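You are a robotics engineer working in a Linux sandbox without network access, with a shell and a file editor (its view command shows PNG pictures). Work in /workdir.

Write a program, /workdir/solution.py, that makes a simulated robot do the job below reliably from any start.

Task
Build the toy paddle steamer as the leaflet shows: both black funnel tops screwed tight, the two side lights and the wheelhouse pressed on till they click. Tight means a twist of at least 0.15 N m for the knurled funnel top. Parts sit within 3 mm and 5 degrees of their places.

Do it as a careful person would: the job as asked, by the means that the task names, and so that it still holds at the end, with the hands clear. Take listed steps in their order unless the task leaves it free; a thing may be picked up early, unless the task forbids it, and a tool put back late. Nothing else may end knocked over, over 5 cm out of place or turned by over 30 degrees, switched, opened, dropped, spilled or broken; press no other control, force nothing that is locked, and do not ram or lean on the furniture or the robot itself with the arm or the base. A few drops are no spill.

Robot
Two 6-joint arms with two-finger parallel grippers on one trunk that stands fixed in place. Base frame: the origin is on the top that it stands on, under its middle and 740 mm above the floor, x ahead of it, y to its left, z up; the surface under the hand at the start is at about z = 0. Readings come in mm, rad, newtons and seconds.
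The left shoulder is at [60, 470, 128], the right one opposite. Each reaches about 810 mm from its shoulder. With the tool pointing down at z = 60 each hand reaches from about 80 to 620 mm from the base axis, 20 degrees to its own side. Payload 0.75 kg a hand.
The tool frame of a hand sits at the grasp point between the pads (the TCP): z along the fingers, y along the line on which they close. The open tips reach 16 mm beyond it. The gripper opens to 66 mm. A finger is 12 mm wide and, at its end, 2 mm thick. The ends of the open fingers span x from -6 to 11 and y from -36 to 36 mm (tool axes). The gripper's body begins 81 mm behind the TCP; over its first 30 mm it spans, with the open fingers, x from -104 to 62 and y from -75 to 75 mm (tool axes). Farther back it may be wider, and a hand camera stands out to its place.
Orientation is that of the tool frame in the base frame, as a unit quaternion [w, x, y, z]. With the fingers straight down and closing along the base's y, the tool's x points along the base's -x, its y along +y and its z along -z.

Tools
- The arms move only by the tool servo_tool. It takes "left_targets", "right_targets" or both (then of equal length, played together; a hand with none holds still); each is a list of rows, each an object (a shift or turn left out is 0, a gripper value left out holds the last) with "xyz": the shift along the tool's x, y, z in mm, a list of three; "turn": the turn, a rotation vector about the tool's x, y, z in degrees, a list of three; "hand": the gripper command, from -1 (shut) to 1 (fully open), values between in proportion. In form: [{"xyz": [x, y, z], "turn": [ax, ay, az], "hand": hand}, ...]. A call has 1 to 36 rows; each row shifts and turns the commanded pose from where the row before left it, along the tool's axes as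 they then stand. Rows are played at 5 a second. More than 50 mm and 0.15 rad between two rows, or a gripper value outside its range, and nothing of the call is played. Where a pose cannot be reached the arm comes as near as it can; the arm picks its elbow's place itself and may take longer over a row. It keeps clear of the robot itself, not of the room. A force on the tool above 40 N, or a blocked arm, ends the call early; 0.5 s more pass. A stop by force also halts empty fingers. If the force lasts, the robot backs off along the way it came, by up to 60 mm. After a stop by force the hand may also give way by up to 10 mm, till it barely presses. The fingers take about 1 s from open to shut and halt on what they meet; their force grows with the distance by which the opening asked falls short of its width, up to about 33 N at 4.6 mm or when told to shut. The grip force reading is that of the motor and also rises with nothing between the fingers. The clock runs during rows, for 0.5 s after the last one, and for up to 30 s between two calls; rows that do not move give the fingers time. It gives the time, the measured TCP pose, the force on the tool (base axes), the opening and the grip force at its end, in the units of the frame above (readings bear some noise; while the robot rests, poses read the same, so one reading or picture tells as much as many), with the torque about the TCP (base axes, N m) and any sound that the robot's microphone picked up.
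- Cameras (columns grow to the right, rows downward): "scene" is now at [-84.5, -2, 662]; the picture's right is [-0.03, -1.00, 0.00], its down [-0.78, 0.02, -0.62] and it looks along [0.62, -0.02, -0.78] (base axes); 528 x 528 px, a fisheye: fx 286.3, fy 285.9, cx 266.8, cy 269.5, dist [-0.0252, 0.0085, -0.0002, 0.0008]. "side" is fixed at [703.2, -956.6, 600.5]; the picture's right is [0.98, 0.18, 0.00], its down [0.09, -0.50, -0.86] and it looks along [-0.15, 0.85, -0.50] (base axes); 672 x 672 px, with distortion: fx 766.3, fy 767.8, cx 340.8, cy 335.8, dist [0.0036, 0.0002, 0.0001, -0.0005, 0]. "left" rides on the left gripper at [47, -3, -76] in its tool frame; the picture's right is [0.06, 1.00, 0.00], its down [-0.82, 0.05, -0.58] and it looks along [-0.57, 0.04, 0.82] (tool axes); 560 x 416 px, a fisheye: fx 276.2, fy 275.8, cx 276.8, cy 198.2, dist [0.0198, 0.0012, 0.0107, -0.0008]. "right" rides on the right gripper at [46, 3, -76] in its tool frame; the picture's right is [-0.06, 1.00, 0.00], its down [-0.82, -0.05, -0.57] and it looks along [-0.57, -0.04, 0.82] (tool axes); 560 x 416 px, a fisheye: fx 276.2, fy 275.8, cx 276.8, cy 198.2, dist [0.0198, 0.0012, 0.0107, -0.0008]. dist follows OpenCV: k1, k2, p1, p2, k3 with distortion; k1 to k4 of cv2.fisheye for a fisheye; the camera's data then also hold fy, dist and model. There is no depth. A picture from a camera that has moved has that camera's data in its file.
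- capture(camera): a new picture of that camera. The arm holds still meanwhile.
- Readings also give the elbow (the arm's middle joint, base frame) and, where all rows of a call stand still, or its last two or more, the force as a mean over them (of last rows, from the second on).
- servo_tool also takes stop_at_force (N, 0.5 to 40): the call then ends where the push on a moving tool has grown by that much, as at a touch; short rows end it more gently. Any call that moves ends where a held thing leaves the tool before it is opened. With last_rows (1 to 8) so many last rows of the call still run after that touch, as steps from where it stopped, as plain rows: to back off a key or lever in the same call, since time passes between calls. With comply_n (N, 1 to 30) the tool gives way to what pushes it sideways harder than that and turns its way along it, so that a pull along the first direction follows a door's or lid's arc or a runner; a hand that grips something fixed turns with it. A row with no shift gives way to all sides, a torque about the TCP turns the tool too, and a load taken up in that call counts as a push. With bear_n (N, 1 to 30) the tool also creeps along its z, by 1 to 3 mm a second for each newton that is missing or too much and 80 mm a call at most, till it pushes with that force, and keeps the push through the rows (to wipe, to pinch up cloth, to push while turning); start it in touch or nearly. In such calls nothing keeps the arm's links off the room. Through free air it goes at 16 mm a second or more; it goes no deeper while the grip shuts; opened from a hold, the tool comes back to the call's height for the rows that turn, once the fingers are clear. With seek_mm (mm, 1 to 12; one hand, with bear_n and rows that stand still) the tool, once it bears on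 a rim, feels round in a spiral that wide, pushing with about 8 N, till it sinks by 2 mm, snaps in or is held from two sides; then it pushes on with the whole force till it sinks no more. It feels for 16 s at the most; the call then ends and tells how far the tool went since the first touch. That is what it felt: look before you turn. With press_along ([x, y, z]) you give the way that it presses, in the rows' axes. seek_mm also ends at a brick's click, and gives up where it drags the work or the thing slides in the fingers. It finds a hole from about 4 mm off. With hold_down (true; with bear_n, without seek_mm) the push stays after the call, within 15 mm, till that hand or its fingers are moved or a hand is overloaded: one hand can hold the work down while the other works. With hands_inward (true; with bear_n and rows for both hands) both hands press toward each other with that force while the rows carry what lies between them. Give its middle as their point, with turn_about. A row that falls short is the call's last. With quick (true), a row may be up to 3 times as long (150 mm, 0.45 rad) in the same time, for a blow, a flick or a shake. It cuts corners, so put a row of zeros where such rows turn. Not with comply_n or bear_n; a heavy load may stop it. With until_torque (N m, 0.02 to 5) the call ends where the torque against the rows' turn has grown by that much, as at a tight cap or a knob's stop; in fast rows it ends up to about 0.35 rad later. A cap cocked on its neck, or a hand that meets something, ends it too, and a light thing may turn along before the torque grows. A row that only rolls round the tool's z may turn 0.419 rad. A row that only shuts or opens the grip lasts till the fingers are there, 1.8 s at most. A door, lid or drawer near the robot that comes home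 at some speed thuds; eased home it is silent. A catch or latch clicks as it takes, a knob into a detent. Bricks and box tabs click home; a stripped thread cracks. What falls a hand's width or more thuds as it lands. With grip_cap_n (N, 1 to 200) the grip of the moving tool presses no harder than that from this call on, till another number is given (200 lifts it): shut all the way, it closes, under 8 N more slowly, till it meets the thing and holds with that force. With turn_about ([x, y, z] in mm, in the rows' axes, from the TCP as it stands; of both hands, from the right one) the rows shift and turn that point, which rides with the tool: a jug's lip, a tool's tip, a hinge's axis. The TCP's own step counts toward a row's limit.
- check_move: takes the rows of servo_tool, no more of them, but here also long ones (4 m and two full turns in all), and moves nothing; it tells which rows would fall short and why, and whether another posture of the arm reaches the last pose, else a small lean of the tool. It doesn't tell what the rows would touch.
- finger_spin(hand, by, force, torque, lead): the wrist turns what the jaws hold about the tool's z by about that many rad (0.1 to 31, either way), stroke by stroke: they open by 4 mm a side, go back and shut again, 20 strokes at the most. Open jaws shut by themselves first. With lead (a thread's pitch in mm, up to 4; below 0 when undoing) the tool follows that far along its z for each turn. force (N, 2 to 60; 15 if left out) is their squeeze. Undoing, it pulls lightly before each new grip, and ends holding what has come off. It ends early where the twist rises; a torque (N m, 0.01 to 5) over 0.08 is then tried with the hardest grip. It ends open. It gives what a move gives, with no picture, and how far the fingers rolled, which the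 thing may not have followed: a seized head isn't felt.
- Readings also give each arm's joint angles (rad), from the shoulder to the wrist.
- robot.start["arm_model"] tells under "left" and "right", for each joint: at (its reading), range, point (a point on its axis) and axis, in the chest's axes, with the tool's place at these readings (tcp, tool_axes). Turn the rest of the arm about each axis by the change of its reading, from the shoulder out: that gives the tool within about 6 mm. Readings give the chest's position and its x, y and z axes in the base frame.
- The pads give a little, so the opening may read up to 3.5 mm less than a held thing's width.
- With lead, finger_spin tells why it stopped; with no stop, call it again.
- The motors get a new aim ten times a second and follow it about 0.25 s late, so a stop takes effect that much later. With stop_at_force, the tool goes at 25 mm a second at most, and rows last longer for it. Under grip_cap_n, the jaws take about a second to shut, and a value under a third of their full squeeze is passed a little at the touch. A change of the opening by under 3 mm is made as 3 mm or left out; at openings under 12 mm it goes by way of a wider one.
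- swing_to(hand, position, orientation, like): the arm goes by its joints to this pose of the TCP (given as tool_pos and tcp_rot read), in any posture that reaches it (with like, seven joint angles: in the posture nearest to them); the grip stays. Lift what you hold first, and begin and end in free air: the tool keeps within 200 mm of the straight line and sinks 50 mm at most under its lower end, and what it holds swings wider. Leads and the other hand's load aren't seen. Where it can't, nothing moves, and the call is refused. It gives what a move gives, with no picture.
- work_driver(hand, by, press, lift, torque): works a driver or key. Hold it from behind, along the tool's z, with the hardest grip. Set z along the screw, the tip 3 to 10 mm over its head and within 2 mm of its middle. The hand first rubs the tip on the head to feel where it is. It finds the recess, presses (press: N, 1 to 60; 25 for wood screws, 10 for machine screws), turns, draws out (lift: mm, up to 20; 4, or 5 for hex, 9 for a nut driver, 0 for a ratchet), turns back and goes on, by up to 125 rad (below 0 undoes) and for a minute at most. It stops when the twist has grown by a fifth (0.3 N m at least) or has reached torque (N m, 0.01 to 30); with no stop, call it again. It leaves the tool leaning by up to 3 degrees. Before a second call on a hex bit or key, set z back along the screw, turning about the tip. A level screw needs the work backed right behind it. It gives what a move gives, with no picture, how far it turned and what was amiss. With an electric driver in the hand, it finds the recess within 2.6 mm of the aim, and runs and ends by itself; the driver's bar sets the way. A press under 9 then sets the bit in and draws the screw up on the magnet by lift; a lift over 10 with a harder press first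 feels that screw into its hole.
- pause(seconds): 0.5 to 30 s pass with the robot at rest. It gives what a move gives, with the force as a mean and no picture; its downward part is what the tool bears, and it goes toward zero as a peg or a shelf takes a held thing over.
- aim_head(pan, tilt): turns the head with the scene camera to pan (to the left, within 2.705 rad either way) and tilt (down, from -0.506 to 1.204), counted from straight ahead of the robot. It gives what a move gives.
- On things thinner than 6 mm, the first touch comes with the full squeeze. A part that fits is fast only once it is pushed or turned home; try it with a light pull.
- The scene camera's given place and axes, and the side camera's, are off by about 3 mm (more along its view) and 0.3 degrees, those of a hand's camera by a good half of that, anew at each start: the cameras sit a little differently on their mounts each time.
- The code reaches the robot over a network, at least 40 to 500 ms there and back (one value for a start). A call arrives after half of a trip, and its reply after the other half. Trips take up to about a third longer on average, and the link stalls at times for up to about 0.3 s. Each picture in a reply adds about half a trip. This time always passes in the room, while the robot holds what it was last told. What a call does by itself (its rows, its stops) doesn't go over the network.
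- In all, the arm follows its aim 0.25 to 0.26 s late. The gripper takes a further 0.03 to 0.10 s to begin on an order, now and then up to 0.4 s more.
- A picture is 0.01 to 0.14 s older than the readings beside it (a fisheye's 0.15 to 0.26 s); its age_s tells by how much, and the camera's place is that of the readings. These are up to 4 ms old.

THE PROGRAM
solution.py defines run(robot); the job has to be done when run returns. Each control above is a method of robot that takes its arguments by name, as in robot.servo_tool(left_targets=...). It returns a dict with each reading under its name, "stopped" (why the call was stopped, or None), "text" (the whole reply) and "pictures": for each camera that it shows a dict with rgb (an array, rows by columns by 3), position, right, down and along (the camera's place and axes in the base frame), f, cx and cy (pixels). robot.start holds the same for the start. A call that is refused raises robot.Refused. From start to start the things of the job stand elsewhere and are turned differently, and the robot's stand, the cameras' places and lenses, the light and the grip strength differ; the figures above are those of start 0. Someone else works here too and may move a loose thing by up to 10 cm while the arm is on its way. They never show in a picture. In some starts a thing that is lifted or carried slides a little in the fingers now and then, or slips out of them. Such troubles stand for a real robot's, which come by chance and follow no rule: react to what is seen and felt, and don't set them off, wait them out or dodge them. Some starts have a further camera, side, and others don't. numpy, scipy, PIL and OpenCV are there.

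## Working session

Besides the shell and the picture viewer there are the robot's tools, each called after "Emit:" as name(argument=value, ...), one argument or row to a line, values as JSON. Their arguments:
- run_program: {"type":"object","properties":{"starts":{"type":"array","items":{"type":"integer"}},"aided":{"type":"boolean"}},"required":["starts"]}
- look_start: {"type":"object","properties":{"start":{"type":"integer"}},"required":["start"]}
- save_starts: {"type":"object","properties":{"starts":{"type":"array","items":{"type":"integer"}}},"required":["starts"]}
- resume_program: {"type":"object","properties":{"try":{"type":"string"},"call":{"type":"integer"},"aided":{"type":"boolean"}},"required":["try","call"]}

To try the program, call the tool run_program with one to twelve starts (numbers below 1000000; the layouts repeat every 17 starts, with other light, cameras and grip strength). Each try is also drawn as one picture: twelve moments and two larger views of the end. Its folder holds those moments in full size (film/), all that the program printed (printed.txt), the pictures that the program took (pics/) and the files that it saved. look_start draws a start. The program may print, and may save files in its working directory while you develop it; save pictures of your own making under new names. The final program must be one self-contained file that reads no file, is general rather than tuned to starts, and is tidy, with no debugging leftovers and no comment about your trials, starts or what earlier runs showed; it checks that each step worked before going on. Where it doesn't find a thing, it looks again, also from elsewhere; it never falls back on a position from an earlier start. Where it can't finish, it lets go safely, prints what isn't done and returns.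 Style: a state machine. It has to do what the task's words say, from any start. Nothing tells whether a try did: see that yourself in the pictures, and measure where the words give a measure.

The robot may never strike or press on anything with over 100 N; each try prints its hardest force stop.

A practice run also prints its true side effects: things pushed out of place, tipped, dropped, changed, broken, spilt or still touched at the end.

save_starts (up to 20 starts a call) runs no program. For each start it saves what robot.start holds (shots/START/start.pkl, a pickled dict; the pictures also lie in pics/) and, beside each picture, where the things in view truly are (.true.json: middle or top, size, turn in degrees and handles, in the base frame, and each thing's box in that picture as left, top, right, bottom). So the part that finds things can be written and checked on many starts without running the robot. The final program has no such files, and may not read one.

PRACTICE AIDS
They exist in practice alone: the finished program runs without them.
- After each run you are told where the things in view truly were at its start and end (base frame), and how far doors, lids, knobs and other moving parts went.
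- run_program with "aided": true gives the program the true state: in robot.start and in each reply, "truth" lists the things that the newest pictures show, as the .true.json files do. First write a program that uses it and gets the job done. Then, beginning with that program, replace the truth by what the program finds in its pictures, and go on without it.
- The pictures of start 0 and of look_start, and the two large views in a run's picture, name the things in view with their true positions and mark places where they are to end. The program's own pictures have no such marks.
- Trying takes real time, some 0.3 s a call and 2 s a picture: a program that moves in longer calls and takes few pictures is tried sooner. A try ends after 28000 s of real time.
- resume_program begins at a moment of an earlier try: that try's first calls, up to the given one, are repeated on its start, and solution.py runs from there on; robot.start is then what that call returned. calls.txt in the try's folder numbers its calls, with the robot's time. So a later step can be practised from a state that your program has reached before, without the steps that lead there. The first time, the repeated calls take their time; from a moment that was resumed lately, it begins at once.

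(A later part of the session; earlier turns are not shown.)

```bash
cd /workdir; cat src/l_drive.py src/k_harbour.py src/i_world.py
```

```text
# ---------------------------------------------------------------------------
# Moving an arm whose joints sag and stick
# ---------------------------------------------------------------------------

MOST_ROWS = 36
LIGHT_GRIP, FULL_GRIP = 16, 200
SNUG_TWIST, TIGHT_TWIST = 0.09, 0.22
RUB_STROKE = 3.5


class Setback(Exception):
    """Something did not go as planned; the job takes stock and tries again."""


class NoPath(Setback):
    pass


def play(q):
    """How far each joint may stay behind its aim before it moves; more where it bears more."""
    reach = np.linalg.norm(chain(q)[6][..., :2, 3], axis=-1)
    return (np.multiply.outer(np.maximum(reach - 300, 0), [0, 0.0275, 0.013, 0, 0, 0]) + [5.7, 6, 4.5, 1.5, 1.5, 2.5]) / 1000


def sag(q):
    """How far the aim has to lead the joints for the arm's own weight."""
    return play(q) * [0, -1, -1, 0, 0, 0] + [0, -0.007, -0.0045, 0, 0.001, 0]


def rows_through(aims):
    """Rows for servo_tool that lead through joint angles, split where they would be too long."""
    poses = chain(aims)[6]
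    rows = []
    for k, move in enumerate(inverse(poses[:-1]) @ poses[1:]):
        count = 1 + int(max(norm(move[:3, 3]) / 47, norm(rotvec(move[:3, :3])) / 0.14))
        part = chain(np.linspace(aims[k], aims[k + 1], count + 1))[6]
        rows += [{"xyz": T[:3, 3].tolist(), "turn": np.degrees(rotvec(T[:3, :3])).tolist()}
                 for T in inverse(part[:-1]) @ part[1:]]
    return rows


class Drive:
    """Commands one arm. A joint follows its aim with a bias, and with some play on each change of direction."""

    def __init__(self, robot, world, arm):
        self.robot, self.world, self.arm = robot, world, arm
        self.aim, self.bias, self.edge = arm.q, np.zeros(6), np.zeros(6)
        self.heard, self.drags = "", []

    def call(self, control, **arguments):
        try:
            reply = getattr(self.robot, control)(**arguments)
        except self.robot.Refused as refusal:
            raise Setback(str(refusal))
        for arm in self.world.arms:
            arm.note(reply)
        self.heard += str(reply.get("heard", ""))
        return reply

    def clicked(self):
        return "snap" in self.heard or "click" in self.heard

    def servo(self, rows, **options):
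        """Plays rows; the aim is lost where they are stopped or fall short."""
        for first in range(0, len(rows), MOST_ROWS):
            reply = self.call("servo_tool", **{self.arm.name + "_targets": rows[first:first + MOST_ROWS]}, **options)
            if reply["stopped"] or "out of reach" in reply["text"]:
                self.fix_aim()
                if reply["stopped"] or len(rows) > 4:
                    raise Setback(reply["stopped"] or "out of reach")
        return reply

    def command(self, aims, opening=None, **options):
        rows = rows_through(np.vstack([self.aim, aims]))
        if opening is not None:
            rows[0]["hand"] = 2 * float(opening) / FULL_OPENING - 1
        self.aim = aims[-1]
        self.servo(rows, **options)

    def fingers(self, opening, force=FULL_GRIP):
        self.servo([{"hand": 2 * float(opening) / FULL_OPENING - 1}], grip_cap_n=force)

    def roll(self, angle):
        """Rolls the hand about its own axis, and tells by how much the twist exceeds that of free turning."""
        count = 1 + int(abs(angle) / 0.35)
        self.aim = self.aim + np.r_[np.zeros(5), angle]
        self.edge[5] = np.sign(angle)
        reply = self.servo([{"turn": [0, 0, float(np.degrees(angle / count))]}] * count)
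        twist = -np.dot(reply[self.arm.name + "_torque"], self.arm.tool.pose()[:3, 2])
        excess = twist - np.median(self.drags or twist)
        if angle > 0 and excess < SNUG_TWIST:
            self.drags.append(twist)
        return excess

    def lead(self, q):
        return q + sag(q) + self.bias + self.edge * play(q)

    def learn_bias(self, gain):
        error = self.aim - self.lead(self.arm.q)
        if np.abs(error).max() > 0.07:
            self.fix_aim()
        else:
            self.bias = np.clip(self.bias + gain * error, -0.045, 0.045)

    def fix_aim(self):
        """Sets the arm's aim outright, to stay where it is; rows only ever shift the aim."""
        self.aim, self.edge = self.arm.q, np.zeros(6)
        aim = self.lead(self.arm.q)
        T = self.arm.shoulder @ chain(aim)[6]
        x, y, z, w = Rotation.from_matrix(T[:3, :3]).as_quat().tolist()
        with suppress(Setback):
            self.call("swing_to", hand=self.arm.name, position=T[:3, 3].tolist(), orientation=[w, x, y, z],
                      like=self.arm.readings)
            self.aim = aim

    def travel(self, path, opening=None):
        """Goes through free air along postures, one for each row."""
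        moves = np.diff(np.vstack([self.arm.q, path]), axis=0)
        edges = np.clip(moves / 0.02, -0.7, 0.7)
        self.edge = edges[-1]
        self.command(path + sag(path) + self.bias + edges * play(path), opening)
        self.learn_bias(0.3)

    def slide(self, T, pace=8.0, opening=None, free=True, **options):
        """Moves the tool in a straight line to a pose, by so many mm a row, as far as the arm reaches."""
        arm = self.arm
        start = arm.tool.pose()
        twist = difference(T, start)
        shares = np.linspace(0, 1, 2 + int(max(norm(twist[:3]), 100 * norm(twist[3:])) / pace))[1:]
        path = arm.angles(nudged(start, np.outer(shares, twist)))
        able = (arm.leeway(path) > min(arm.leeway(arm.q), 0) - 0.05) & (np.abs(path - arm.q).max(1) < 1.5)
        path = path[np.logical_and.accumulate(able)] if able[0] else arm.q[None]
        change = path[-1] - arm.q
        self.edge = np.where(np.abs(change) > 0.2 * play(arm.q), np.sign(change), self.edge)
        self.command(self.lead(path), opening, **options)
        if free:
            self.learn_bias(0.5)

    def miss(self, T, point):
        """How far a point that rides with the tool is from its place at a pose; sideways counts most."""
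        now = self.arm.tool.pose()
        off = apply(T, point) - apply(now, point)
        return max(norm(off[:2]), abs(off[2]) / 3, 35 * norm(difference(T, now)[3:]))

    def settle(self, T, tolerance, point=TIP, tries=6):
        """Corrects the tool's pose till it is within a tolerance; the wrist alone makes the finest moves."""
        arm = self.arm
        for attempt in range(tries):
            if self.miss(T, point) < tolerance * (1 + 0.12 * attempt):
                break
            now = arm.tool.pose()
            off = apply(T, point) - apply(now, point)
            wrist = self.jacobian(apply(now, point))[:, 3:5]
            turns = np.linalg.solve(wrist[:2].T @ wrist[:2] + 400 * np.eye(2), wrist[:2].T @ off[:2])
            twist = wrist @ turns
            rest = max(norm(off[:2] - twist[:2]), abs(off[2] - twist[2]) / 3,
                       35 * norm(difference(T, now)[3:] - twist[3:]))
            if rest < 0.85 * tolerance:
                self.command((self.aim + np.r_[0, 0, 0, turns, 0])[None])
            else:
                self.slide(T)

    def jacobian(self, point):
        """How each joint moves a point that rides with the tool."""
        arm = self.arm
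        frames = [pose(-point) @ arm.base.local @ T for T in chain(arm.q + arm.joints.offset)]
        return joint_twists(frames)

    def give(self):
        """By how many mm the tool yields to one newton from below."""
        return (self.jacobian(self.arm.tool.pose()[:3, 3])[2] ** 2 / STIFFNESS).sum()

    def push(self, point, force, rows=2):
        """Leans straight down on a point of whatever the hand touches, by aiming each joint past its place."""
        q = self.arm.q
        strain = -force * self.jacobian(point)[2] / STIFFNESS
        self.edge = np.where(np.abs(strain) > 0.2 * play(q), np.sign(strain), 0)
        self.command(np.linspace(self.aim, self.lead(q) + strain, rows + 1)[1:])

    def rub(self, point, aside):
        """Rubs a point to and fro with the wrist, while the soft forearm draws it so many mm aside."""
        levers = np.linalg.norm(self.jacobian(point)[:3, 3:5], axis=0)
        turns = np.c_[np.full(12, aside), RUB_STROKE * np.sin(np.arange(1, 13) * np.pi / 2 - np.pi / 4)] / levers
        self.command(self.aim + np.pad(turns, ((0, 1), (3, 1))))


# ---------------------------------------------------------------------------
# Where the hull should lie for the arms to work on it, and how to move it there
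# ---------------------------------------------------------------------------

STATION_SPACING = np.array([12, 12, rad(6)])
TOWING_ERROR, LEAST_ROOM = 6.0, 4.0

# The hull is carried just off the table, or at a higher cost over the trays; with each
# height go the levels at which its way has to be free.
LOW, HIGH = 16.0, 60.0
MOVING_COSTS = {LOW: 2.5, HIGH: 8.0}
LEVELS = {LOW: (3, 16, 30), HIGH: (56, 72, 90, 130, 180)}


def footprint():
    """Points that cover the hull from above."""
    half = np.array([(-153, 0), (-153, 24), (-143, 42), (-88, 50), (80, 50), (117, 43), (140, 33), (165, 16), (175, 0)])
    side = np.vstack([np.linspace(a, b, 2 + int(norm(b - a) / 14)) for a, b in zip(half, half[1:])])
    points = np.vstack([np.multiply(mirrored(side), scale) for scale in ((1, 1), (0.92, 0.6), (0.9, 0.2))])
    return np.pad(np.unique(points, axis=0), ((0, 0), (0, 1)))


FOOTPRINT = footprint()
EASEL_BACK = Shape(Block([(x, y, z) for x, z in ((0, 0), (188, 0), (44, 260)) for y in (-210, 210)], UNSEEN, spacing=30))


class Harbour:
    """The free space round the hull."""

    def __init__(self, world):
        self.world = world
        self.now = station(world.hull.pose())
        self.others = world.placed(*world.family(world.hull))
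        xs, ys = np.arange(0.0, 900, 3), np.arange(-750.0, 751, 3)
        placed = self.others + [(EASEL_BACK, world.things["easel"].pose())] + [(FOOT, arm.shoulder) for arm in world.arms]
        self.free = {height: gaps(placed, np.stack(grid(xs, ys, levels), -1), 0).reshape(len(xs), len(ys), -1).min(2)
                     for height, levels in LEVELS.items()}

    def room(self, stations, height=LOW):
        free, rooms = self.free[height], []
        for part in np.array_split(stations, 1 + len(stations) // 5000):
            cells = np.rint((apply(station_poses(part), FOOTPRINT)[..., :2] + (0, 750)) / 3).astype(int)
            cells = np.clip(cells, 0, np.subtract(free.shape, 1))
            rooms.append(free[cells[..., 0], cells[..., 1]].min(-1))
        return np.concatenate(rooms)

    def hindrance(self, arm, points, leans, margins, sweep):
        """How much the furniture is in the way of an arm that reaches for each point, and of its hand's sweep."""
        _, first, back = np.unique(points[:, :2] // 20 @ (1000, 1), return_index=True, return_inverse=True)
        points, leans = points[first], leans[first]
        tools = pose(points) @ turn(2, heading(points - arm.shoulder[:3, 3])) @ turn(1, -leans) @ DOWN
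        centres = np.concatenate([arm.link_centres(arm.angles(tools)), backed(tools, 110)[:, None, :3, 3]], 1)
        furniture = [thing.placed() for thing in self.world.known() if thing.kind in FURNITURE]
        gap = gaps(furniture, centres, np.r_[LINK_RADII, sweep]).min(1)
        return np.clip(4 - (gap[back] - margins) / 3, 0, 14)

    def step_costs(self, stations, step):
        """About how hard a step is with the hull at each station, by how far the hand would have to lean."""
        world, thing, screwed = self.world, self.world.things[step.part], step.fastening == SCREWED
        pinch = (thing.kind.grips[thing.kind.dislikes.argmin()] @ pose((PAD_MIDDLE, 0, 13)))[:3, 3]
        seated = apply(inverse(world.hull.pose()) @ world.seat(step), pinch)
        points = apply(station_poses(stations), seated[None])[:, 0]
        wrist_height = seated[2] + max(step.slide + 12, HULL.hover) + 85
        upright_reach = np.sqrt(588 ** 2 - wrist_height ** 2) - 15 * screwed
        costs, margins = [], TOWING_ERROR * (stations != self.now).any(1)
        for arm in world.arms:
            out = points - arm.shoulder[:3, 3]
            reach = np.hypot(out[:, 0], out[:, 1])
            beyond = np.maximum(reach + margins - upright_reach, 0)
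            share = np.abs(np.cos(heading(out) - stations[:, 2])) if thing.kind.large else 1
            cost = (beyond / {SCREWED: 5, PRESSED: 60}.get(step.fastening, 10 + 85 * share)) ** 2
            cost += (np.maximum(290 - reach, 0) / 70) ** 2
            cost += self.hindrance(arm, points + 13 * UP, np.minimum(beyond / HAND, 1), margins, 125 if screwed else 80)
            foreign = thing.found and thing.pose()[1, 3] * arm.side < 0
            costs.append(cost + foreign * RESTAGING_COST * (10 if thing.kind is MAST else 2))
        return np.min(costs, 0)

    def costs(self, stations, steps):
        """The steps of the present stage count in full, the next one most."""
        stage = HULL_STEPS if steps[0] in HULL_STEPS else TOPSIDE_STEPS
        costs = [self.step_costs(stations, step) for step in steps]
        return 0.3 * costs[0] + sum(np.minimum(cost, 14) if step in stage else 0.15 * np.minimum(cost, 6)
                                    for step, cost in zip(steps, costs))

    def plan(self, planner, steps):
        """A grip on the hull and the poses to take it through, if a station is much better for the steps."""
        present = self.costs(self.now[None], steps)[0]
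        courses = [self.course(steps, height) for height, cost in MOVING_COSTS.items() if cost < present]
        for cost, course, height in sorted(courses, key=lambda option: option[0]):
            carry, course = self.towing(planner, course, height) if cost < present else (None, None)
            if carry:
                return carry, raised(station_poses(course), LOW if self.room(course[2:]).min() > LEAST_ROOM else height)
        return None, None

    def course(self, steps, height):
        """The cost of the best station that the hull can get to at a height, the stations on its way, and the height."""
        spans = [np.arange(round((low - at) / spacing), round((high - at) / spacing) + 1) for at, spacing, low, high
                 in zip(self.now, STATION_SPACING, (min(250, self.now[0]), min(-360, self.now[1])),
                        (max(620, self.now[0]), max(360, self.now[1])))]
        cells = np.stack(grid(*spans, np.arange(60)), -1)
        stations = self.now + cells * STATION_SPACING
        room, berths = self.room(stations, height), self.room(stations)
        away = np.linalg.norm(np.c_[cells[:, :2], (cells[:, 2] + 30) % 60 - 30], axis=1)
        start = away.argmin()
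        passable = room > np.minimum(LEAST_ROOM, room[start] - 1 + 2 * away)
        numbers = np.where(passable, np.arange(len(cells)), -1).reshape(len(spans[0]), len(spans[1]), 60)
        numbers = np.pad(numbers, ((1, 1), (1, 1), (0, 0)), constant_values=-1)
        toll = 1 + tightness(room) + (berths < LEAST_ROOM)
        edges = []
        for move in np.stack(grid(*[(-1, 0, 1)] * 3), -1)[:13]:
            others = np.roll(numbers, move, (0, 1, 2))
            a, b = (v[(numbers >= 0) & (others >= 0)] for v in (numbers, others))
            edges.append((norm(move * STATION_SPACING * (1, 1, 450)) * (toll[a] + toll[b]) / 2, a, b))
        lengths, a, b = map(np.concatenate, zip(*edges))
        graph = coo_matrix((lengths, (a, b)), shape=(len(cells), len(cells)))
        ways, before = dijkstra(graph, directed=False, indices=start, return_predecessors=True)
        ends = np.flatnonzero((ways < np.inf) & (away >= 2) & (berths > LEAST_ROOM))
        if not ends.size:
            return np.inf, None, height
        costs = self.costs(stations[ends], steps) + ways[ends] / 500 + tightness(berths[ends]) / 3
        route = [ends[costs.argmin()]]
        while route[-1] != start:
            route.append(before[route[-1]])
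        course = stations[route[::-1]]
        course[:, 2] = np.unwrap(course[:, 2])
        for _ in range(6):
            smooth = (course[:-2] + 2 * course[1:-1] + course[2:]) / 4
            better = self.room(smooth, height) >= np.minimum(self.room(course[1:-1], height), 12)
            course[1:-1][better] = smooth[better]
        return costs.min() + MOVING_COSTS[height], course, height

    def towing(self, planner, course, height):
        """The grip that can follow the course farthest, and the part of the course that it follows."""
        hull, best = self.world.hull, (BRUSHING_COST, None, None)
        left = np.arange(len(course))[::-1, None]
        berths = (self.room(course) > LEAST_ROOM) & (np.arange(len(course)) >= 2)
        for arm in self.world.arms:
            costs = planner.grip_costs(arm, hull, hull.pose(), SPARE_TO_TAKE, max(25, height))[0]
            able = np.flatnonzero(costs < BRUSHING_COST)
            tools, widths = station_poses(course)[:, None] @ HULL.grips[able], HULL.widths[able]
            along = planner.rate(arm, [raised(tools, height)], widths, SPARE_TO_LEAVE, self.others)
            leaving = planner.rate(arm, [tools, backed(tools, HULL.hover)], widths, SPARE_TO_LEAVE, self.others)
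            totals = np.maximum(np.maximum.accumulate(along), leaving) + 7 * left / len(course) + 2 * (left > 0)
            totals[~berths] = np.inf
            onward = np.full(len(costs), np.inf)
            onward[able] = totals.min(0)
            carry = Carry(arm, hull, costs[None], onward)
            if carry.cost < best[0]:
                best = carry.cost, carry, course[:1 + totals[:, (costs + onward)[able].argmin()].argmin()]
        return best[1:]


def tightness(room):
    return (np.maximum(16 - room, 0) / 4) ** 2


# ---------------------------------------------------------------------------
# The world as the robot knows it
# ---------------------------------------------------------------------------

class World:
    def __init__(self, start):
        self.belief = Belief()
        self.arms = [Arm(self.belief, name, start) for name in ("left", "right")]
        self.head = Frame(self.belief, sigma=sigmas(3.5, 0.006))
        self.things = {name: Thing(self.belief, name, kind) for name, kind in THINGS.items()}
        self.hull = self.things["hull"]
        self.gains = {}

    def other(self, arm):
        return self.arms[self.arms[0] is arm]

    def known(self, *left_out):
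        return [thing for thing in self.things.values()
                if thing.found and thing not in left_out and (self.hull.found or not thing.rides_on(self.hull))]

    def family(self, thing):
        """A thing and all that rides on it."""
        return [thing] + [other for other in self.things.values() if other.found and other.rides_on(thing)]

    def body(self, thing):
        return [(member.kind.shape, inverse(thing.pose()) @ member.pose()) for member in self.family(thing)]

    def placed(self, *left_out):
        return [thing.placed() for thing in self.known(*left_out)]

    def seat(self, step):
        """Where a step's part belongs, even if the part that carries it is not on the boat yet."""
        base = self.things[step.base]
        if base is self.hull or base.rides_on(self.hull):
            return base.pose() @ step.seat
        return self.seat(next(earlier for earlier in STEPS if earlier.part == step.base)) @ step.seat

    def seated(self, step):
        """Whether a step's part is where it belongs."""
        thing, seat = self.things[step.part], self.seat(step)
        twist = difference(thing.pose(), seat)
        axis = min(between(thing.pose()[:3, 2], (seat @ same)[:3, 2]) for same in thing.kind.same)
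        return norm(twist[:3]) < 2.5 and (axis if thing.kind.round else norm(twist[3:])) < 0.07

    def likely_place(self, thing):
        """Where a thing was last, or else the middle of the tray for things of its size."""
        if thing.pose()[:3, 3].any():
            return np.r_[apply(thing.pose(), thing.kind.shape.centre)[:2], 15]
        tray = self.things["big tray" if thing.kind.large or thing.kind in (BOILER, WHEEL) else "small tray"]
        return np.r_[tray.pose()[:2, 3], 15] if tray.found and thing is not self.hull else np.array([500.0, 0, 15])

    def arm_shapes(self):
        return [pair for arm in self.arms for pair in arm.placed()]

    def floor(self, place):
        """The height of the table, tray or boat on which something at this place would lie."""
        trays = [thing.placed() for thing in self.known() if thing.kind in TRAYS]
        boat = [thing.placed() for thing in self.known() if thing in self.family(self.hull)]
        rays = unit(np.array([(x, y, -1000.0) for x in (-7, 0, 7) for y in (-7, 0, 7)]))
        tray, boat = (1000 - np.minimum(Hits(below, np.r_[place[:2], 1000], rays).depth, 1000) for below in (trays, boat))
        return np.median(np.maximum(np.minimum(tray, TRAY_FLOOR), boat))

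    def tray_wall_under(self, thing):
        """The tray whose wall a round thing stands astride of, if any."""
        T = thing.pose()
        for tray in self.known() if thing.kind.round and T[2, 2] > 0.9 and T[2, 3] < 9 else ():
            beyond = np.abs(apply(inverse(tray.pose()), T[:3, 3])) - tray.kind.shape.high
            if tray.kind in TRAYS and -6.5 < beyond[:2].max() < 3.5:
                return tray
        return None

    def view(self, name, data):
        """Takes in a picture from the head's camera or a hand's."""
        picture = Picture(data)
        arm = next((arm for arm in self.arms if arm.name == name), None)
        if arm:
            arm.note_pose(picture.read_pose @ inverse(arm.mount))
            camera = arm.camera
        else:
            camera = self.head
            camera.put(None, picture.read_pose, sigmas(3.5, 0.006))
        gain, weight = self.gains.get(name, (np.ones(3), 0))
        new_gain, new_weight = picture.cast(camera.pose(), gain)
        self.gains[name] = gain + (new_gain - gain) * new_weight / (weight + new_weight), min(weight + new_weight, 8)
        picture.balance(self.gains[name][0])
        view = View(self, camera, picture)
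        if arm and not arm.calibrated and arm.width > FULL_OPENING - 0.5:
            view.calibrate(arm)
        return view
```

```bash
cd /workdir; cat src/h_see.py src/f_belief.py
```

```text
# ---------------------------------------------------------------------------
# Seeing: fitting the things' shapes to a picture
# ---------------------------------------------------------------------------

HARD_TO_FIT = [kind.shape for kind in FURNITURE + (HULL,)]
FEWEST_EDGES = 12


class Fit:
    """The pose near a guess at which a shape best fits a picture.

    The body lists that shape and what rides on it, each with its pose on the first.
    Twists are about the shape's origin, in the camera's axes; cov says how far to search.
    Lenience lowers the score that counts as good, for a thing that has proved hard to see.
    """

    def __init__(self, picture, camera, body, guess, others, lenience, cov, prior=None):
        self.picture, self.camera, self.body, self.others, self.lenience = picture, camera, body, others, lenience
        self.guess = inverse(camera) @ guess
        self.twist, self.score, self.count = np.zeros(6), 0.0, 0
        self.outline = self.trace(2.5)
        blur = self.blur(self.outline, cov) if len(self.outline) >= FEWEST_EDGES else 0
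        self.searched = blur > 1.5
        if self.searched:
            self.search(cov)
            self.outline = self.trace(2.5)
        if len(self.outline) >= FEWEST_EDGES:
            self.refine(cov if prior is None else prior, min(blur, self.size() / 4))

    def pose(self):
        return self.camera @ nudged(self.guess, self.twist)

    def trace(self, spacing):
        placed = [(shape, self.pose() @ T) for shape, T in self.body]
        return Outline(self.picture, self.camera, placed + self.others, spacing)

    def size(self):
        return np.sqrt(self.outline.pixels.var(0).sum())

    def slopes(self, outline):
        slopes = outline.slopes()
        return np.hstack([slopes, np.cross(outline.seen_at - self.guess[:3, 3] - self.twist[:3], slopes)])

    def blur(self, outline, cov):
        """How many pixels the edges may be off."""
        slopes = self.slopes(outline)
        return np.sqrt(np.percentile(((slopes @ cov) * slopes).sum(1), 80))

    def search(self, cov):
        """Narrows a cloud of poses down to those that have the right paints beside the edges."""
        random = np.random.default_rng(0)
        size = self.size()
        outline = self.trace(size / 6) if size > 20 else self.outline
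        weight, mean = np.linalg.inv(cov), np.zeros(6)
        for _ in range(9 if len(outline) else 0):
            blur = self.blur(outline, cov)
            if blur < 0.9:
                break
            count = int(np.clip(100 + 900 * blur / size, 150, 900))
            twists = mean + random.standard_normal((count, 6)) @ np.linalg.cholesky(cov).T
            pixels = self.picture.project(apply(nudged(self.guess, twists), outline.points))
            side = max(1.8, min(0.6 * blur, 0.25 * size, 9))
            score = outline.agreement(pixels, side).mean(1) - 0.002 * ((twists @ weight) * twists).sum(1)
            best = twists[np.argsort(score)[-14:]]
            mean, cov = best.mean(0), np.cov(best.T) + 0.06 * cov
        self.twist = mean

    def refine(self, cov, blur):
        """Draws the outline onto the picture's edges, allowing for a shape that looks a little fat or thin."""
        prior = np.pad(np.linalg.inv(cov), (0, 1))
        prior[6, 6] = 0.3 ** -2
        state = np.r_[self.twist, 0]
        for reach in [reach for reach in (10, 7, 5) if reach < blur] + [4, 3, 2, 2]:
            outline = self.outline
            offsets, sure, lit = outline.measure(reach)
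            slopes = np.c_[self.slopes(outline), outline.own[0] * 1.0 - outline.own[1]]
            wanted = offsets + slopes[:, :6] @ state[:6]
            for _ in range(2):
                misfit = wanted - slopes @ state
                weighted = slopes.T * sure / (1 + (misfit / (0.45 * reach)) ** 2) ** 2 / max(0.7, reach / 5) ** 2
                weight, pull = weighted @ slopes, weighted @ wanted
                state = np.linalg.solve(weight + prior, pull)
            self.twist = state[:6]
            outline.move(nudged(self.guess, self.twist))
        self.misfit, self.sure = wanted - slopes @ state, sure
        self.count = lit.sum()
        self.score = (sure * np.exp(-0.5 * self.misfit ** 2)).sum() / max(self.count, 1)
        fat = weight[:6, 6] / (weight[6, 6] + prior[6, 6])
        self.weight, self.pull = weight[:6, :6] - np.outer(fat, weight[6, :6]), pull[:6] - fat * pull[6]

    @property
    def good(self):
        return self.score > (0.27 if self.body[0][0] in HARD_TO_FIT else 0.36 - self.lenience) + 2.5 / max(self.count, 1)


class View:
    """A picture, the frame of the camera that took it, and what can be learnt from the two."""

    def __init__(self, world, camera, picture):
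        self.world, self.camera, self.picture = world, camera, picture
        self.fits = {}
        u, v = np.meshgrid(np.arange(2, picture.width, 4), np.arange(2, picture.height, 4))
        pixels, eye = np.c_[u.ravel(), v.ravel()], camera.pose()
        hits = Hits(world.arm_shapes(), eye[:3, 3], picture.rays(pixels) @ eye[:3, :3].T)
        covered = ((hits.body >= 0) | ~picture.inside(pixels, 3)).reshape(u.shape)
        self.covered = cv2.resize(cv2.dilate(np.uint8(covered), np.ones((3, 3), np.uint8)),
                                  (picture.width, picture.height), interpolation=cv2.INTER_NEAREST)

    def around(self, thing):
        """All that may hide a thing or lie behind it."""
        return self.world.placed(*self.world.family(thing)) + self.world.arm_shapes()

    def size(self, thing):
        """Roughly how many pixels across a thing shows; 0 if it is out of view."""
        points = apply(inverse(self.camera.pose()) @ thing.pose(), thing.kind.probes)
        pixels = self.picture.project(points)
        pixels = pixels[self.picture.inside(pixels)]
        return np.sqrt(pixels.var(0).sum()) if len(pixels) > 3 else 0

    def learn(self, frame, body, others, rough, cov=None, jolt=None):
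        """Fits a body that rides on the frame, and learns from it if the fit is good.

        A rough shape misleads most about its distance. A poor fit is tried again as if after a jolt.
        """
        belief = self.world.belief
        slope = belief.relative(frame, self.camera)
        shape, camera = body[0][0], self.camera.pose()
        sight = apply(inverse(camera) @ frame.pose(), shape.centre)
        blur = rough + norm(sight) / 2000
        noise = np.diag(sigmas(blur, blur / max(shape.radius, 40)) ** 2)
        noise[:3, :3] += np.outer(sight, sight) * (5 * rough / shape.radius) ** 2
        prior = slope @ belief.cov @ slope.T + noise
        fitted = partial(Fit, self.picture, camera, body, frame.pose(), others, frame.lenience)
        fit = fitted(2 * prior if cov is None else cov, prior)
        if fit.score < 0.55 and fit.searched:
            fit = max(fit, fitted(1e-6 * prior, prior), key=lambda fit: fit.score - 2.5 / max(fit.count, 1))
        if jolt is not None and fit.score < 0.55 and fit.count > 30:
            root = slope[:, frame.span] * jolt
            prior = prior + root @ root.T
            jolted = fitted(2 * prior, prior)
            if jolted.good and jolted.score > fit.score + 0.07 and jolted.count > 0.6 * fit.count:
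                frame.loosen(jolt)
                fit = jolted
        if fit.good:
            belief.learn(slope, noise, fit.weight, fit.pull)
        return fit

    def follow(self, thing, cov=None):
        jolt = None if thing.kind in FURNITURE else thing.jolt()
        fit = self.learn(thing, self.world.body(thing), self.around(thing), thing.kind.rough, cov, jolt)
        self.fits[thing] = fit
        if self.near(fit):
            thing.trust += 0.5 * (fit.score - thing.trust)
        return fit.good

    def calibrate(self, arm):
        """Finds how the camera sits on its mount, from the open fingers."""
        arm.calibrated = self.learn(arm.tool, [(OPEN_FINGERS, np.eye(4))], [], 0.1).good

    def follow_all(self, things):
        sizes = {thing: self.size(thing) for thing in things if thing.found}
        for thing in sorted(sizes, key=lambda thing: (thing.kind in FURNITURE, -sizes[thing])):
            if sizes[thing] > 7:
                self.follow(thing)

    def take_stock(self, arm):
        """Follows what is known, gives up on what is plainly gone, and looks for what is missing."""
        things = [thing for thing in self.world.things.values() if thing.kind not in (EASEL, BIN)]
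        known = [thing for thing in self.world.known() if thing in things]
        self.follow_all(known)
        if self.lost():
            arm.tool.loosen(sigmas(4, 0.02))
            self.follow_all([thing for thing in known if not self.saw(thing)])
        for thing in known:
            excused = self.saw_boat() if thing.kind is HULL else thing.kind in FURNITURE or thing.parent is not None
            if self.missed(thing) and not excused:
                (self.hunt if thing.kind is HULL else self.reconsider)(thing)
                thing.found = not self.gone(thing)
        if not all(thing.found for thing in things):
            self.discover([thing for thing in things if not thing.found or thing.parent is None and thing.trust < 0.68
                           and thing.kind not in FURNITURE + (HULL,)])

    def lost(self):
        """Whether most of what should show is missed, so that the camera is not where it is believed to be."""
        things = [thing for thing, fit in self.fits.items() if thing.kind not in FURNITURE and self.near(fit)]
        return sum(map(self.missed, things)) > max(1, sum(map(self.saw, things)))

    @staticmethod
    def near(fit):
        """Whether a fit was made from near, and not at the picture's blurred rim."""
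        return fit.count > 22 and norm(fit.guess[:3, 3]) < min(380, 1.5 * fit.guess[2, 3])

    def gone(self, thing):
        """Whether a thing's place is in plain view, without the thing."""
        return self.fits[thing].score < 0.22 and self.near(self.fits[thing])

    def reconsider(self, thing):
        """Finds a thing afresh from its patch of paint, in case it rests otherwise than was thought."""
        kind, eye = thing.kind, self.camera.pose()[:3, 3]
        thing.found = False
        patches = [(paint, count, rays) for paint in kind.patches for count, rays, _ in self.blobs(paint)
                   if (Hits([thing.placed()], eye, rays).body == 0).mean() > 0.3]
        thing.found = True
        rivals = [self.try_pose(thing, T, 2 + 0.1 * kind.shape.radius) for patch in patches for T in self.guesses(kind, *patch)]
        best = max([fit for fit in rivals if fit.good and self.fits_in(thing, fit.pose())],
                   key=lambda fit: fit.score, default=None)
        better = best is not None and best.score > self.try_pose(thing, thing.pose(), 1.5).score + 0.05
        if better:
            self.adopt(thing, best.pose())
        return better

    def hunt(self, thing):
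        """Looks all round its last place for a large thing that may have been pushed or turned."""
        T = thing.pose()
        for reach, turns in ((0, (0, -0.25, 0.25, -0.5, 0.5)), (45, (0, -0.4, 0.4)), (90, (0, -0.4, 0.4))):
            places = np.unique((reach * turn(2, np.arange(8) * np.pi / 4)[:, :3, 0]).round(), axis=0)
            fits = [self.try_pose(thing, nudged(T, np.r_[place, 0, 0, yaw]), 20) for place in places for yaw in turns]
            best = max(fits, key=lambda fit: fit.score * (fit.count > 80))
            if best.count > 80 and best.score > 0.5:
                self.adopt(thing, station_poses(station(best.pose())))
                return

    def saw(self, thing):
        return thing in self.fits and self.fits[thing].good

    def saw_boat(self, *left_out):
        """Whether the hull showed, or a large part that sits on it."""
        return any(self.saw(thing) for thing in self.world.family(self.world.hull) if thing.kind.large and thing not in left_out)

    def left_its_place(self, thing):
        fit = self.try_pose(thing, thing.pose(), 1)
        return fit.count > 22 and not fit.good

    def missed(self, thing):
        """Whether a thing should have shown well, but is not where it is believed to be."""
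        return thing in self.fits and self.fits[thing].count > 22 and not self.fits[thing].good

    def blobs(self, paint):
        """Patches of a paint that nothing known accounts for, the largest first.

        Each comes as its pixel count, some of its rays, and whether it is in whole view.
        """
        for v, u in self.picture.regions(paint):
            sample = np.random.default_rng(0).choice(len(u), min(len(u), 150), replace=False)
            pixels = np.c_[u, v][sample]
            camera = self.camera.pose()
            rays = self.picture.rays(pixels) @ camera[:3, :3].T
            hits = Hits(self.world.placed() + self.world.arm_shapes(), camera[:3, 3], rays)
            known = np.isin(hits.paint, (paint, UNSEEN, HOLE, PALE, STEEL) + (GLOSSY_BLACK,) * (paint == BLACK)) | ~self.picture.inside(pixels, 0)
            if known.mean() < 0.6 and rays[~known, 2].max() < -0.25:
                yield len(u) * (1 - known.mean()), rays[~known], not self.covered[v, u].any()

    def guesses(self, kind, paint, count, rays):
        """Poses in which a kind of thing would make such a patch."""
        eye = self.camera.pose()[:3, 3]
        x, z, usual_area = kind.patches[paint]
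        for rest in kind.rests:
            height, floor = apply(rest, (x, 0, z))[2], 0
            for _ in range(3):
                points = eye + rays * ((floor + height - eye[2]) / rays[:, 2:])
                middle = points.mean(0)
                floor = self.world.floor(middle) + 8 * (kind in PLATES)
            area = count * (norm(middle - eye) / self.picture.focal[0]) ** 2
            if not (0.25 < area / usual_area < 2.4 and on_table(middle)):
                continue
            if kind in FURNITURE:
                near = points[points[:, 0] < np.percentile(points[:, 0], 50)]
                yield pose((middle[0] - x, middle[1], 0))
                yield pose(((points.min(0) + points.max(0)) / 2 - (x, 0, 0)) * (1, 1, 0))
                yield pose((near[:, 0].min() - kind.shape.low[0], near[:, 1].mean(), 0))
                continue
            along = heading(np.linalg.svd(points - middle, full_matrices=False)[2][0])
            turns = 1 if kind.round and abs(rest[2, 2]) > 0.5 else 2 if kind.large else 8
            for yaw in along + np.arange(turns) * 2 * np.pi / turns:
                T = turn(2, yaw) @ rest
                yield pose(middle - apply(T, (x, 0, z))) @ T

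    def try_pose(self, thing, T, shift):
        """Fits a thing that lies somewhere near a pose."""
        to_camera = twist_map(np.zeros(3), self.camera.pose()[:3, :3].T)
        root = to_camera * resting_sigmas(thing.kind, T, shift)
        return Fit(self.picture, self.camera.pose(), self.world.body(thing), T, self.around(thing), thing.lenience,
                   root @ root.T)

    def adopt(self, thing, T):
        """Takes a thing to rest at about this pose, and fits it there."""
        thing.put(None, T, resting_sigmas(thing.kind, T, 50))
        root = twist_map(np.zeros(3), self.camera.pose()[:3, :3].T) * sigmas(0.3, 0.003)
        thing.found = self.follow(thing, root @ root.T)

    def discover(self, things):
        """Looks for things that are missing or in doubt, the large ones first.

        A part that is not in whole view is too easily mistaken, and is only marked for another look.
        """
        for large in (True, False):
            for paint in PAINTS:
                wanted = [thing for thing in things if paint in thing.kind.patches and thing.kind.large == large]
                for count, rays, whole in self.blobs(paint) if wanted else ():
                    kinds = {thing.kind: thing for thing in sorted(wanted[::-1], key=lambda thing: -thing.trust * thing.found)
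                             if whole and thing.kind not in FURNITURE + (HULL,) or not thing.found}
                    fits = [(self.try_pose(thing, T, 2 + 0.1 * kind.shape.radius), thing)
                            for kind, thing in kinds.items() for T in self.guesses(kind, paint, count, rays)]
                    fit, thing = max([(fit, thing) for fit, thing in fits if self.convincing(fit, thing, rays)],
                                     key=lambda pair: pair[0].score, default=(None, None))
                    if fit is None or thing.found and fit.score < thing.trust + 0.1:
                        continue
                    if thing.kind in FURNITURE or whole and norm(fit.guess[:3, 3]) < 330 + 4 * thing.kind.shape.radius:
                        self.adopt(thing, fit.pose())
                        thing.trust = fit.score
                    elif not thing.found:
                        thing.put(None, fit.pose(), 0)

    def convincing(self, fit, thing, rays):
        """Whether a fit is good, covers the patch, and leaves the thing outside all others."""
        T = fit.pose()
        covered = (Hits([(thing.kind.shape, T)], fit.camera[:3, 3], rays).body == 0).mean()
        if thing.kind in FURNITURE or not fit.good or covered < 0.7:
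            return thing.kind in FURNITURE and fit.good and covered > 0.55
        least = 0.68 if thing.kind is TOP else 0.42 + 4 / fit.count
        return self.fits_in(thing, T) and (thing.kind.large or fit.score > least - 1.5 * thing.lenience)

    def fits_in(self, thing, T):
        """Whether a thing at this pose is outside all others; a tray's thin rim does not count."""
        others = [other.placed() for other in self.world.known(thing) if other.kind not in TRAYS]
        apart = min((norm(apply(T, thing.kind.shape.centre) - apply(S, shape.centre)) for shape, S in others), default=99)
        return apart > 14 and gaps(others, apply(T, thing.kind.probes), 0).min() > -4


def station(T):
    """The x, y and heading of a pose."""
    return np.r_[T[:2, 3], heading(T[:3, 0])]


def station_poses(stations):
    return pose(stations * (1, 1, 0)) @ turn(2, stations[..., 2])


# ---------------------------------------------------------------------------
# Belief: one Kalman filter over the arms' errors, the cameras and all things
# ---------------------------------------------------------------------------

class Belief:
    """The joint uncertainty of all frames; each frame keeps its own best guess."""

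    def __init__(self):
        self.frames = []
        self.cov = np.zeros((0, 0))

    def enrol(self, frame):
        self.frames.append(frame)
        self.cov = np.pad(self.cov, (0, 6))
        return slice(len(self.cov) - 6, len(self.cov))

    def relative(self, thing, camera):
        """How the errors move a thing, about its own origin, in a camera's axes."""
        about = twist_map(thing.pose()[:3, 3], camera.pose()[:3, :3])
        return np.linalg.solve(about, thing.slope() - camera.slope())

    def learn(self, slope, noise, weight, pull):
        """Takes in a measurement of slope @ errors, given as information matrix and vector.

        A large correction leaves a little doubt behind, as the slopes hold only nearby.
        """
        shared = self.cov @ slope.T
        gain = shared @ np.linalg.inv(np.eye(len(slope)) + weight @ (slope @ shared + noise))
        self.cov -= gain @ weight @ shared.T
        self.cov = (self.cov + self.cov.T) / 2
        change = gain @ pull
        self.cov += np.diag((0.06 * change) ** 2)
        for frame in self.frames:
            frame.nudge(change[frame.span])


class Frame:
    """An uncertain pose, relative to a parent frame or to the robot's base."""

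    lenience = 0.0

    def __init__(self, belief, parent=None, local=np.eye(4), sigma=0.0):
        self.belief, self.span = belief, belief.enrol(self)
        self.put(parent, local, sigma)

    def put(self, parent, local, sigma, axes=np.eye(3)):
        self.parent, self.local = parent, local
        self.belief.cov[self.span] = self.belief.cov[:, self.span] = 0
        self.loosen(sigma, axes)

    def loosen(self, sigma, axes=np.eye(3)):
        root = twist_map(np.zeros(3), axes) * sigma
        self.belief.cov[self.span, self.span] += root @ root.T

    def pose(self):
        return self.local if self.parent is None else self.parent.pose() @ self.local

    def rides_on(self, other):
        return self.parent is not None and (self.parent is other or self.parent.rides_on(other))

    def slope(self):
        """How the errors move this frame, as a twist about the base origin."""
        above = np.eye(4) if self.parent is None else self.parent.pose()
        slope = np.zeros((6, len(self.belief.cov))) if self.parent is None else self.parent.slope()
        slope[:, self.span] = self.own_slope(above)
        return slope

    def own_slope(self, above):
        return twist_map(apply(above, self.local[:3, 3]), above[:3, :3])

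    def nudge(self, change):
        self.local = nudged(self.local, change)


class Thing(Frame):
    def __init__(self, belief, name, kind):
        super().__init__(belief)
        self.name, self.kind = name, kind
        self.found, self.trust = False, 0.0

    def placed(self):
        return self.kind.shape, self.pose()

    def jolt(self):
        """How far a knock may shift it: on its floor, on the boat, or between the fingers."""
        if self.parent is None:
            return resting_sigmas(self.kind, self.local, 4) / (1, 1, 1, 1, 1, 3)
        return sigmas(2, 0.05) if isinstance(self.parent, Thing) else sigmas((3, 0.2, 3), (0.03, 0.2, 0.03))


def sigmas(shift, angle):
    return np.r_[np.broadcast_to(shift, 3), np.broadcast_to(angle, 3)].astype(float)


def resting_sigmas(kind, T, shift):
    """How far a thing that rests on a floor may be from a guess; plates may lie across ribs and rims."""
    yaw = 0.001 if kind.round and abs(T[2, 2]) > 0.7 else 0.12 if kind.large else 0.3
    if kind in PLATES:
        return sigmas((shift, shift, 5), (0.06, 0.06, yaw))
    if kind.round:
        return sigmas((shift, shift, 0.6), (0.02, 0.02, yaw))
    return sigmas((shift, shift, 0.3), (0.003, 0.003, yaw))
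```

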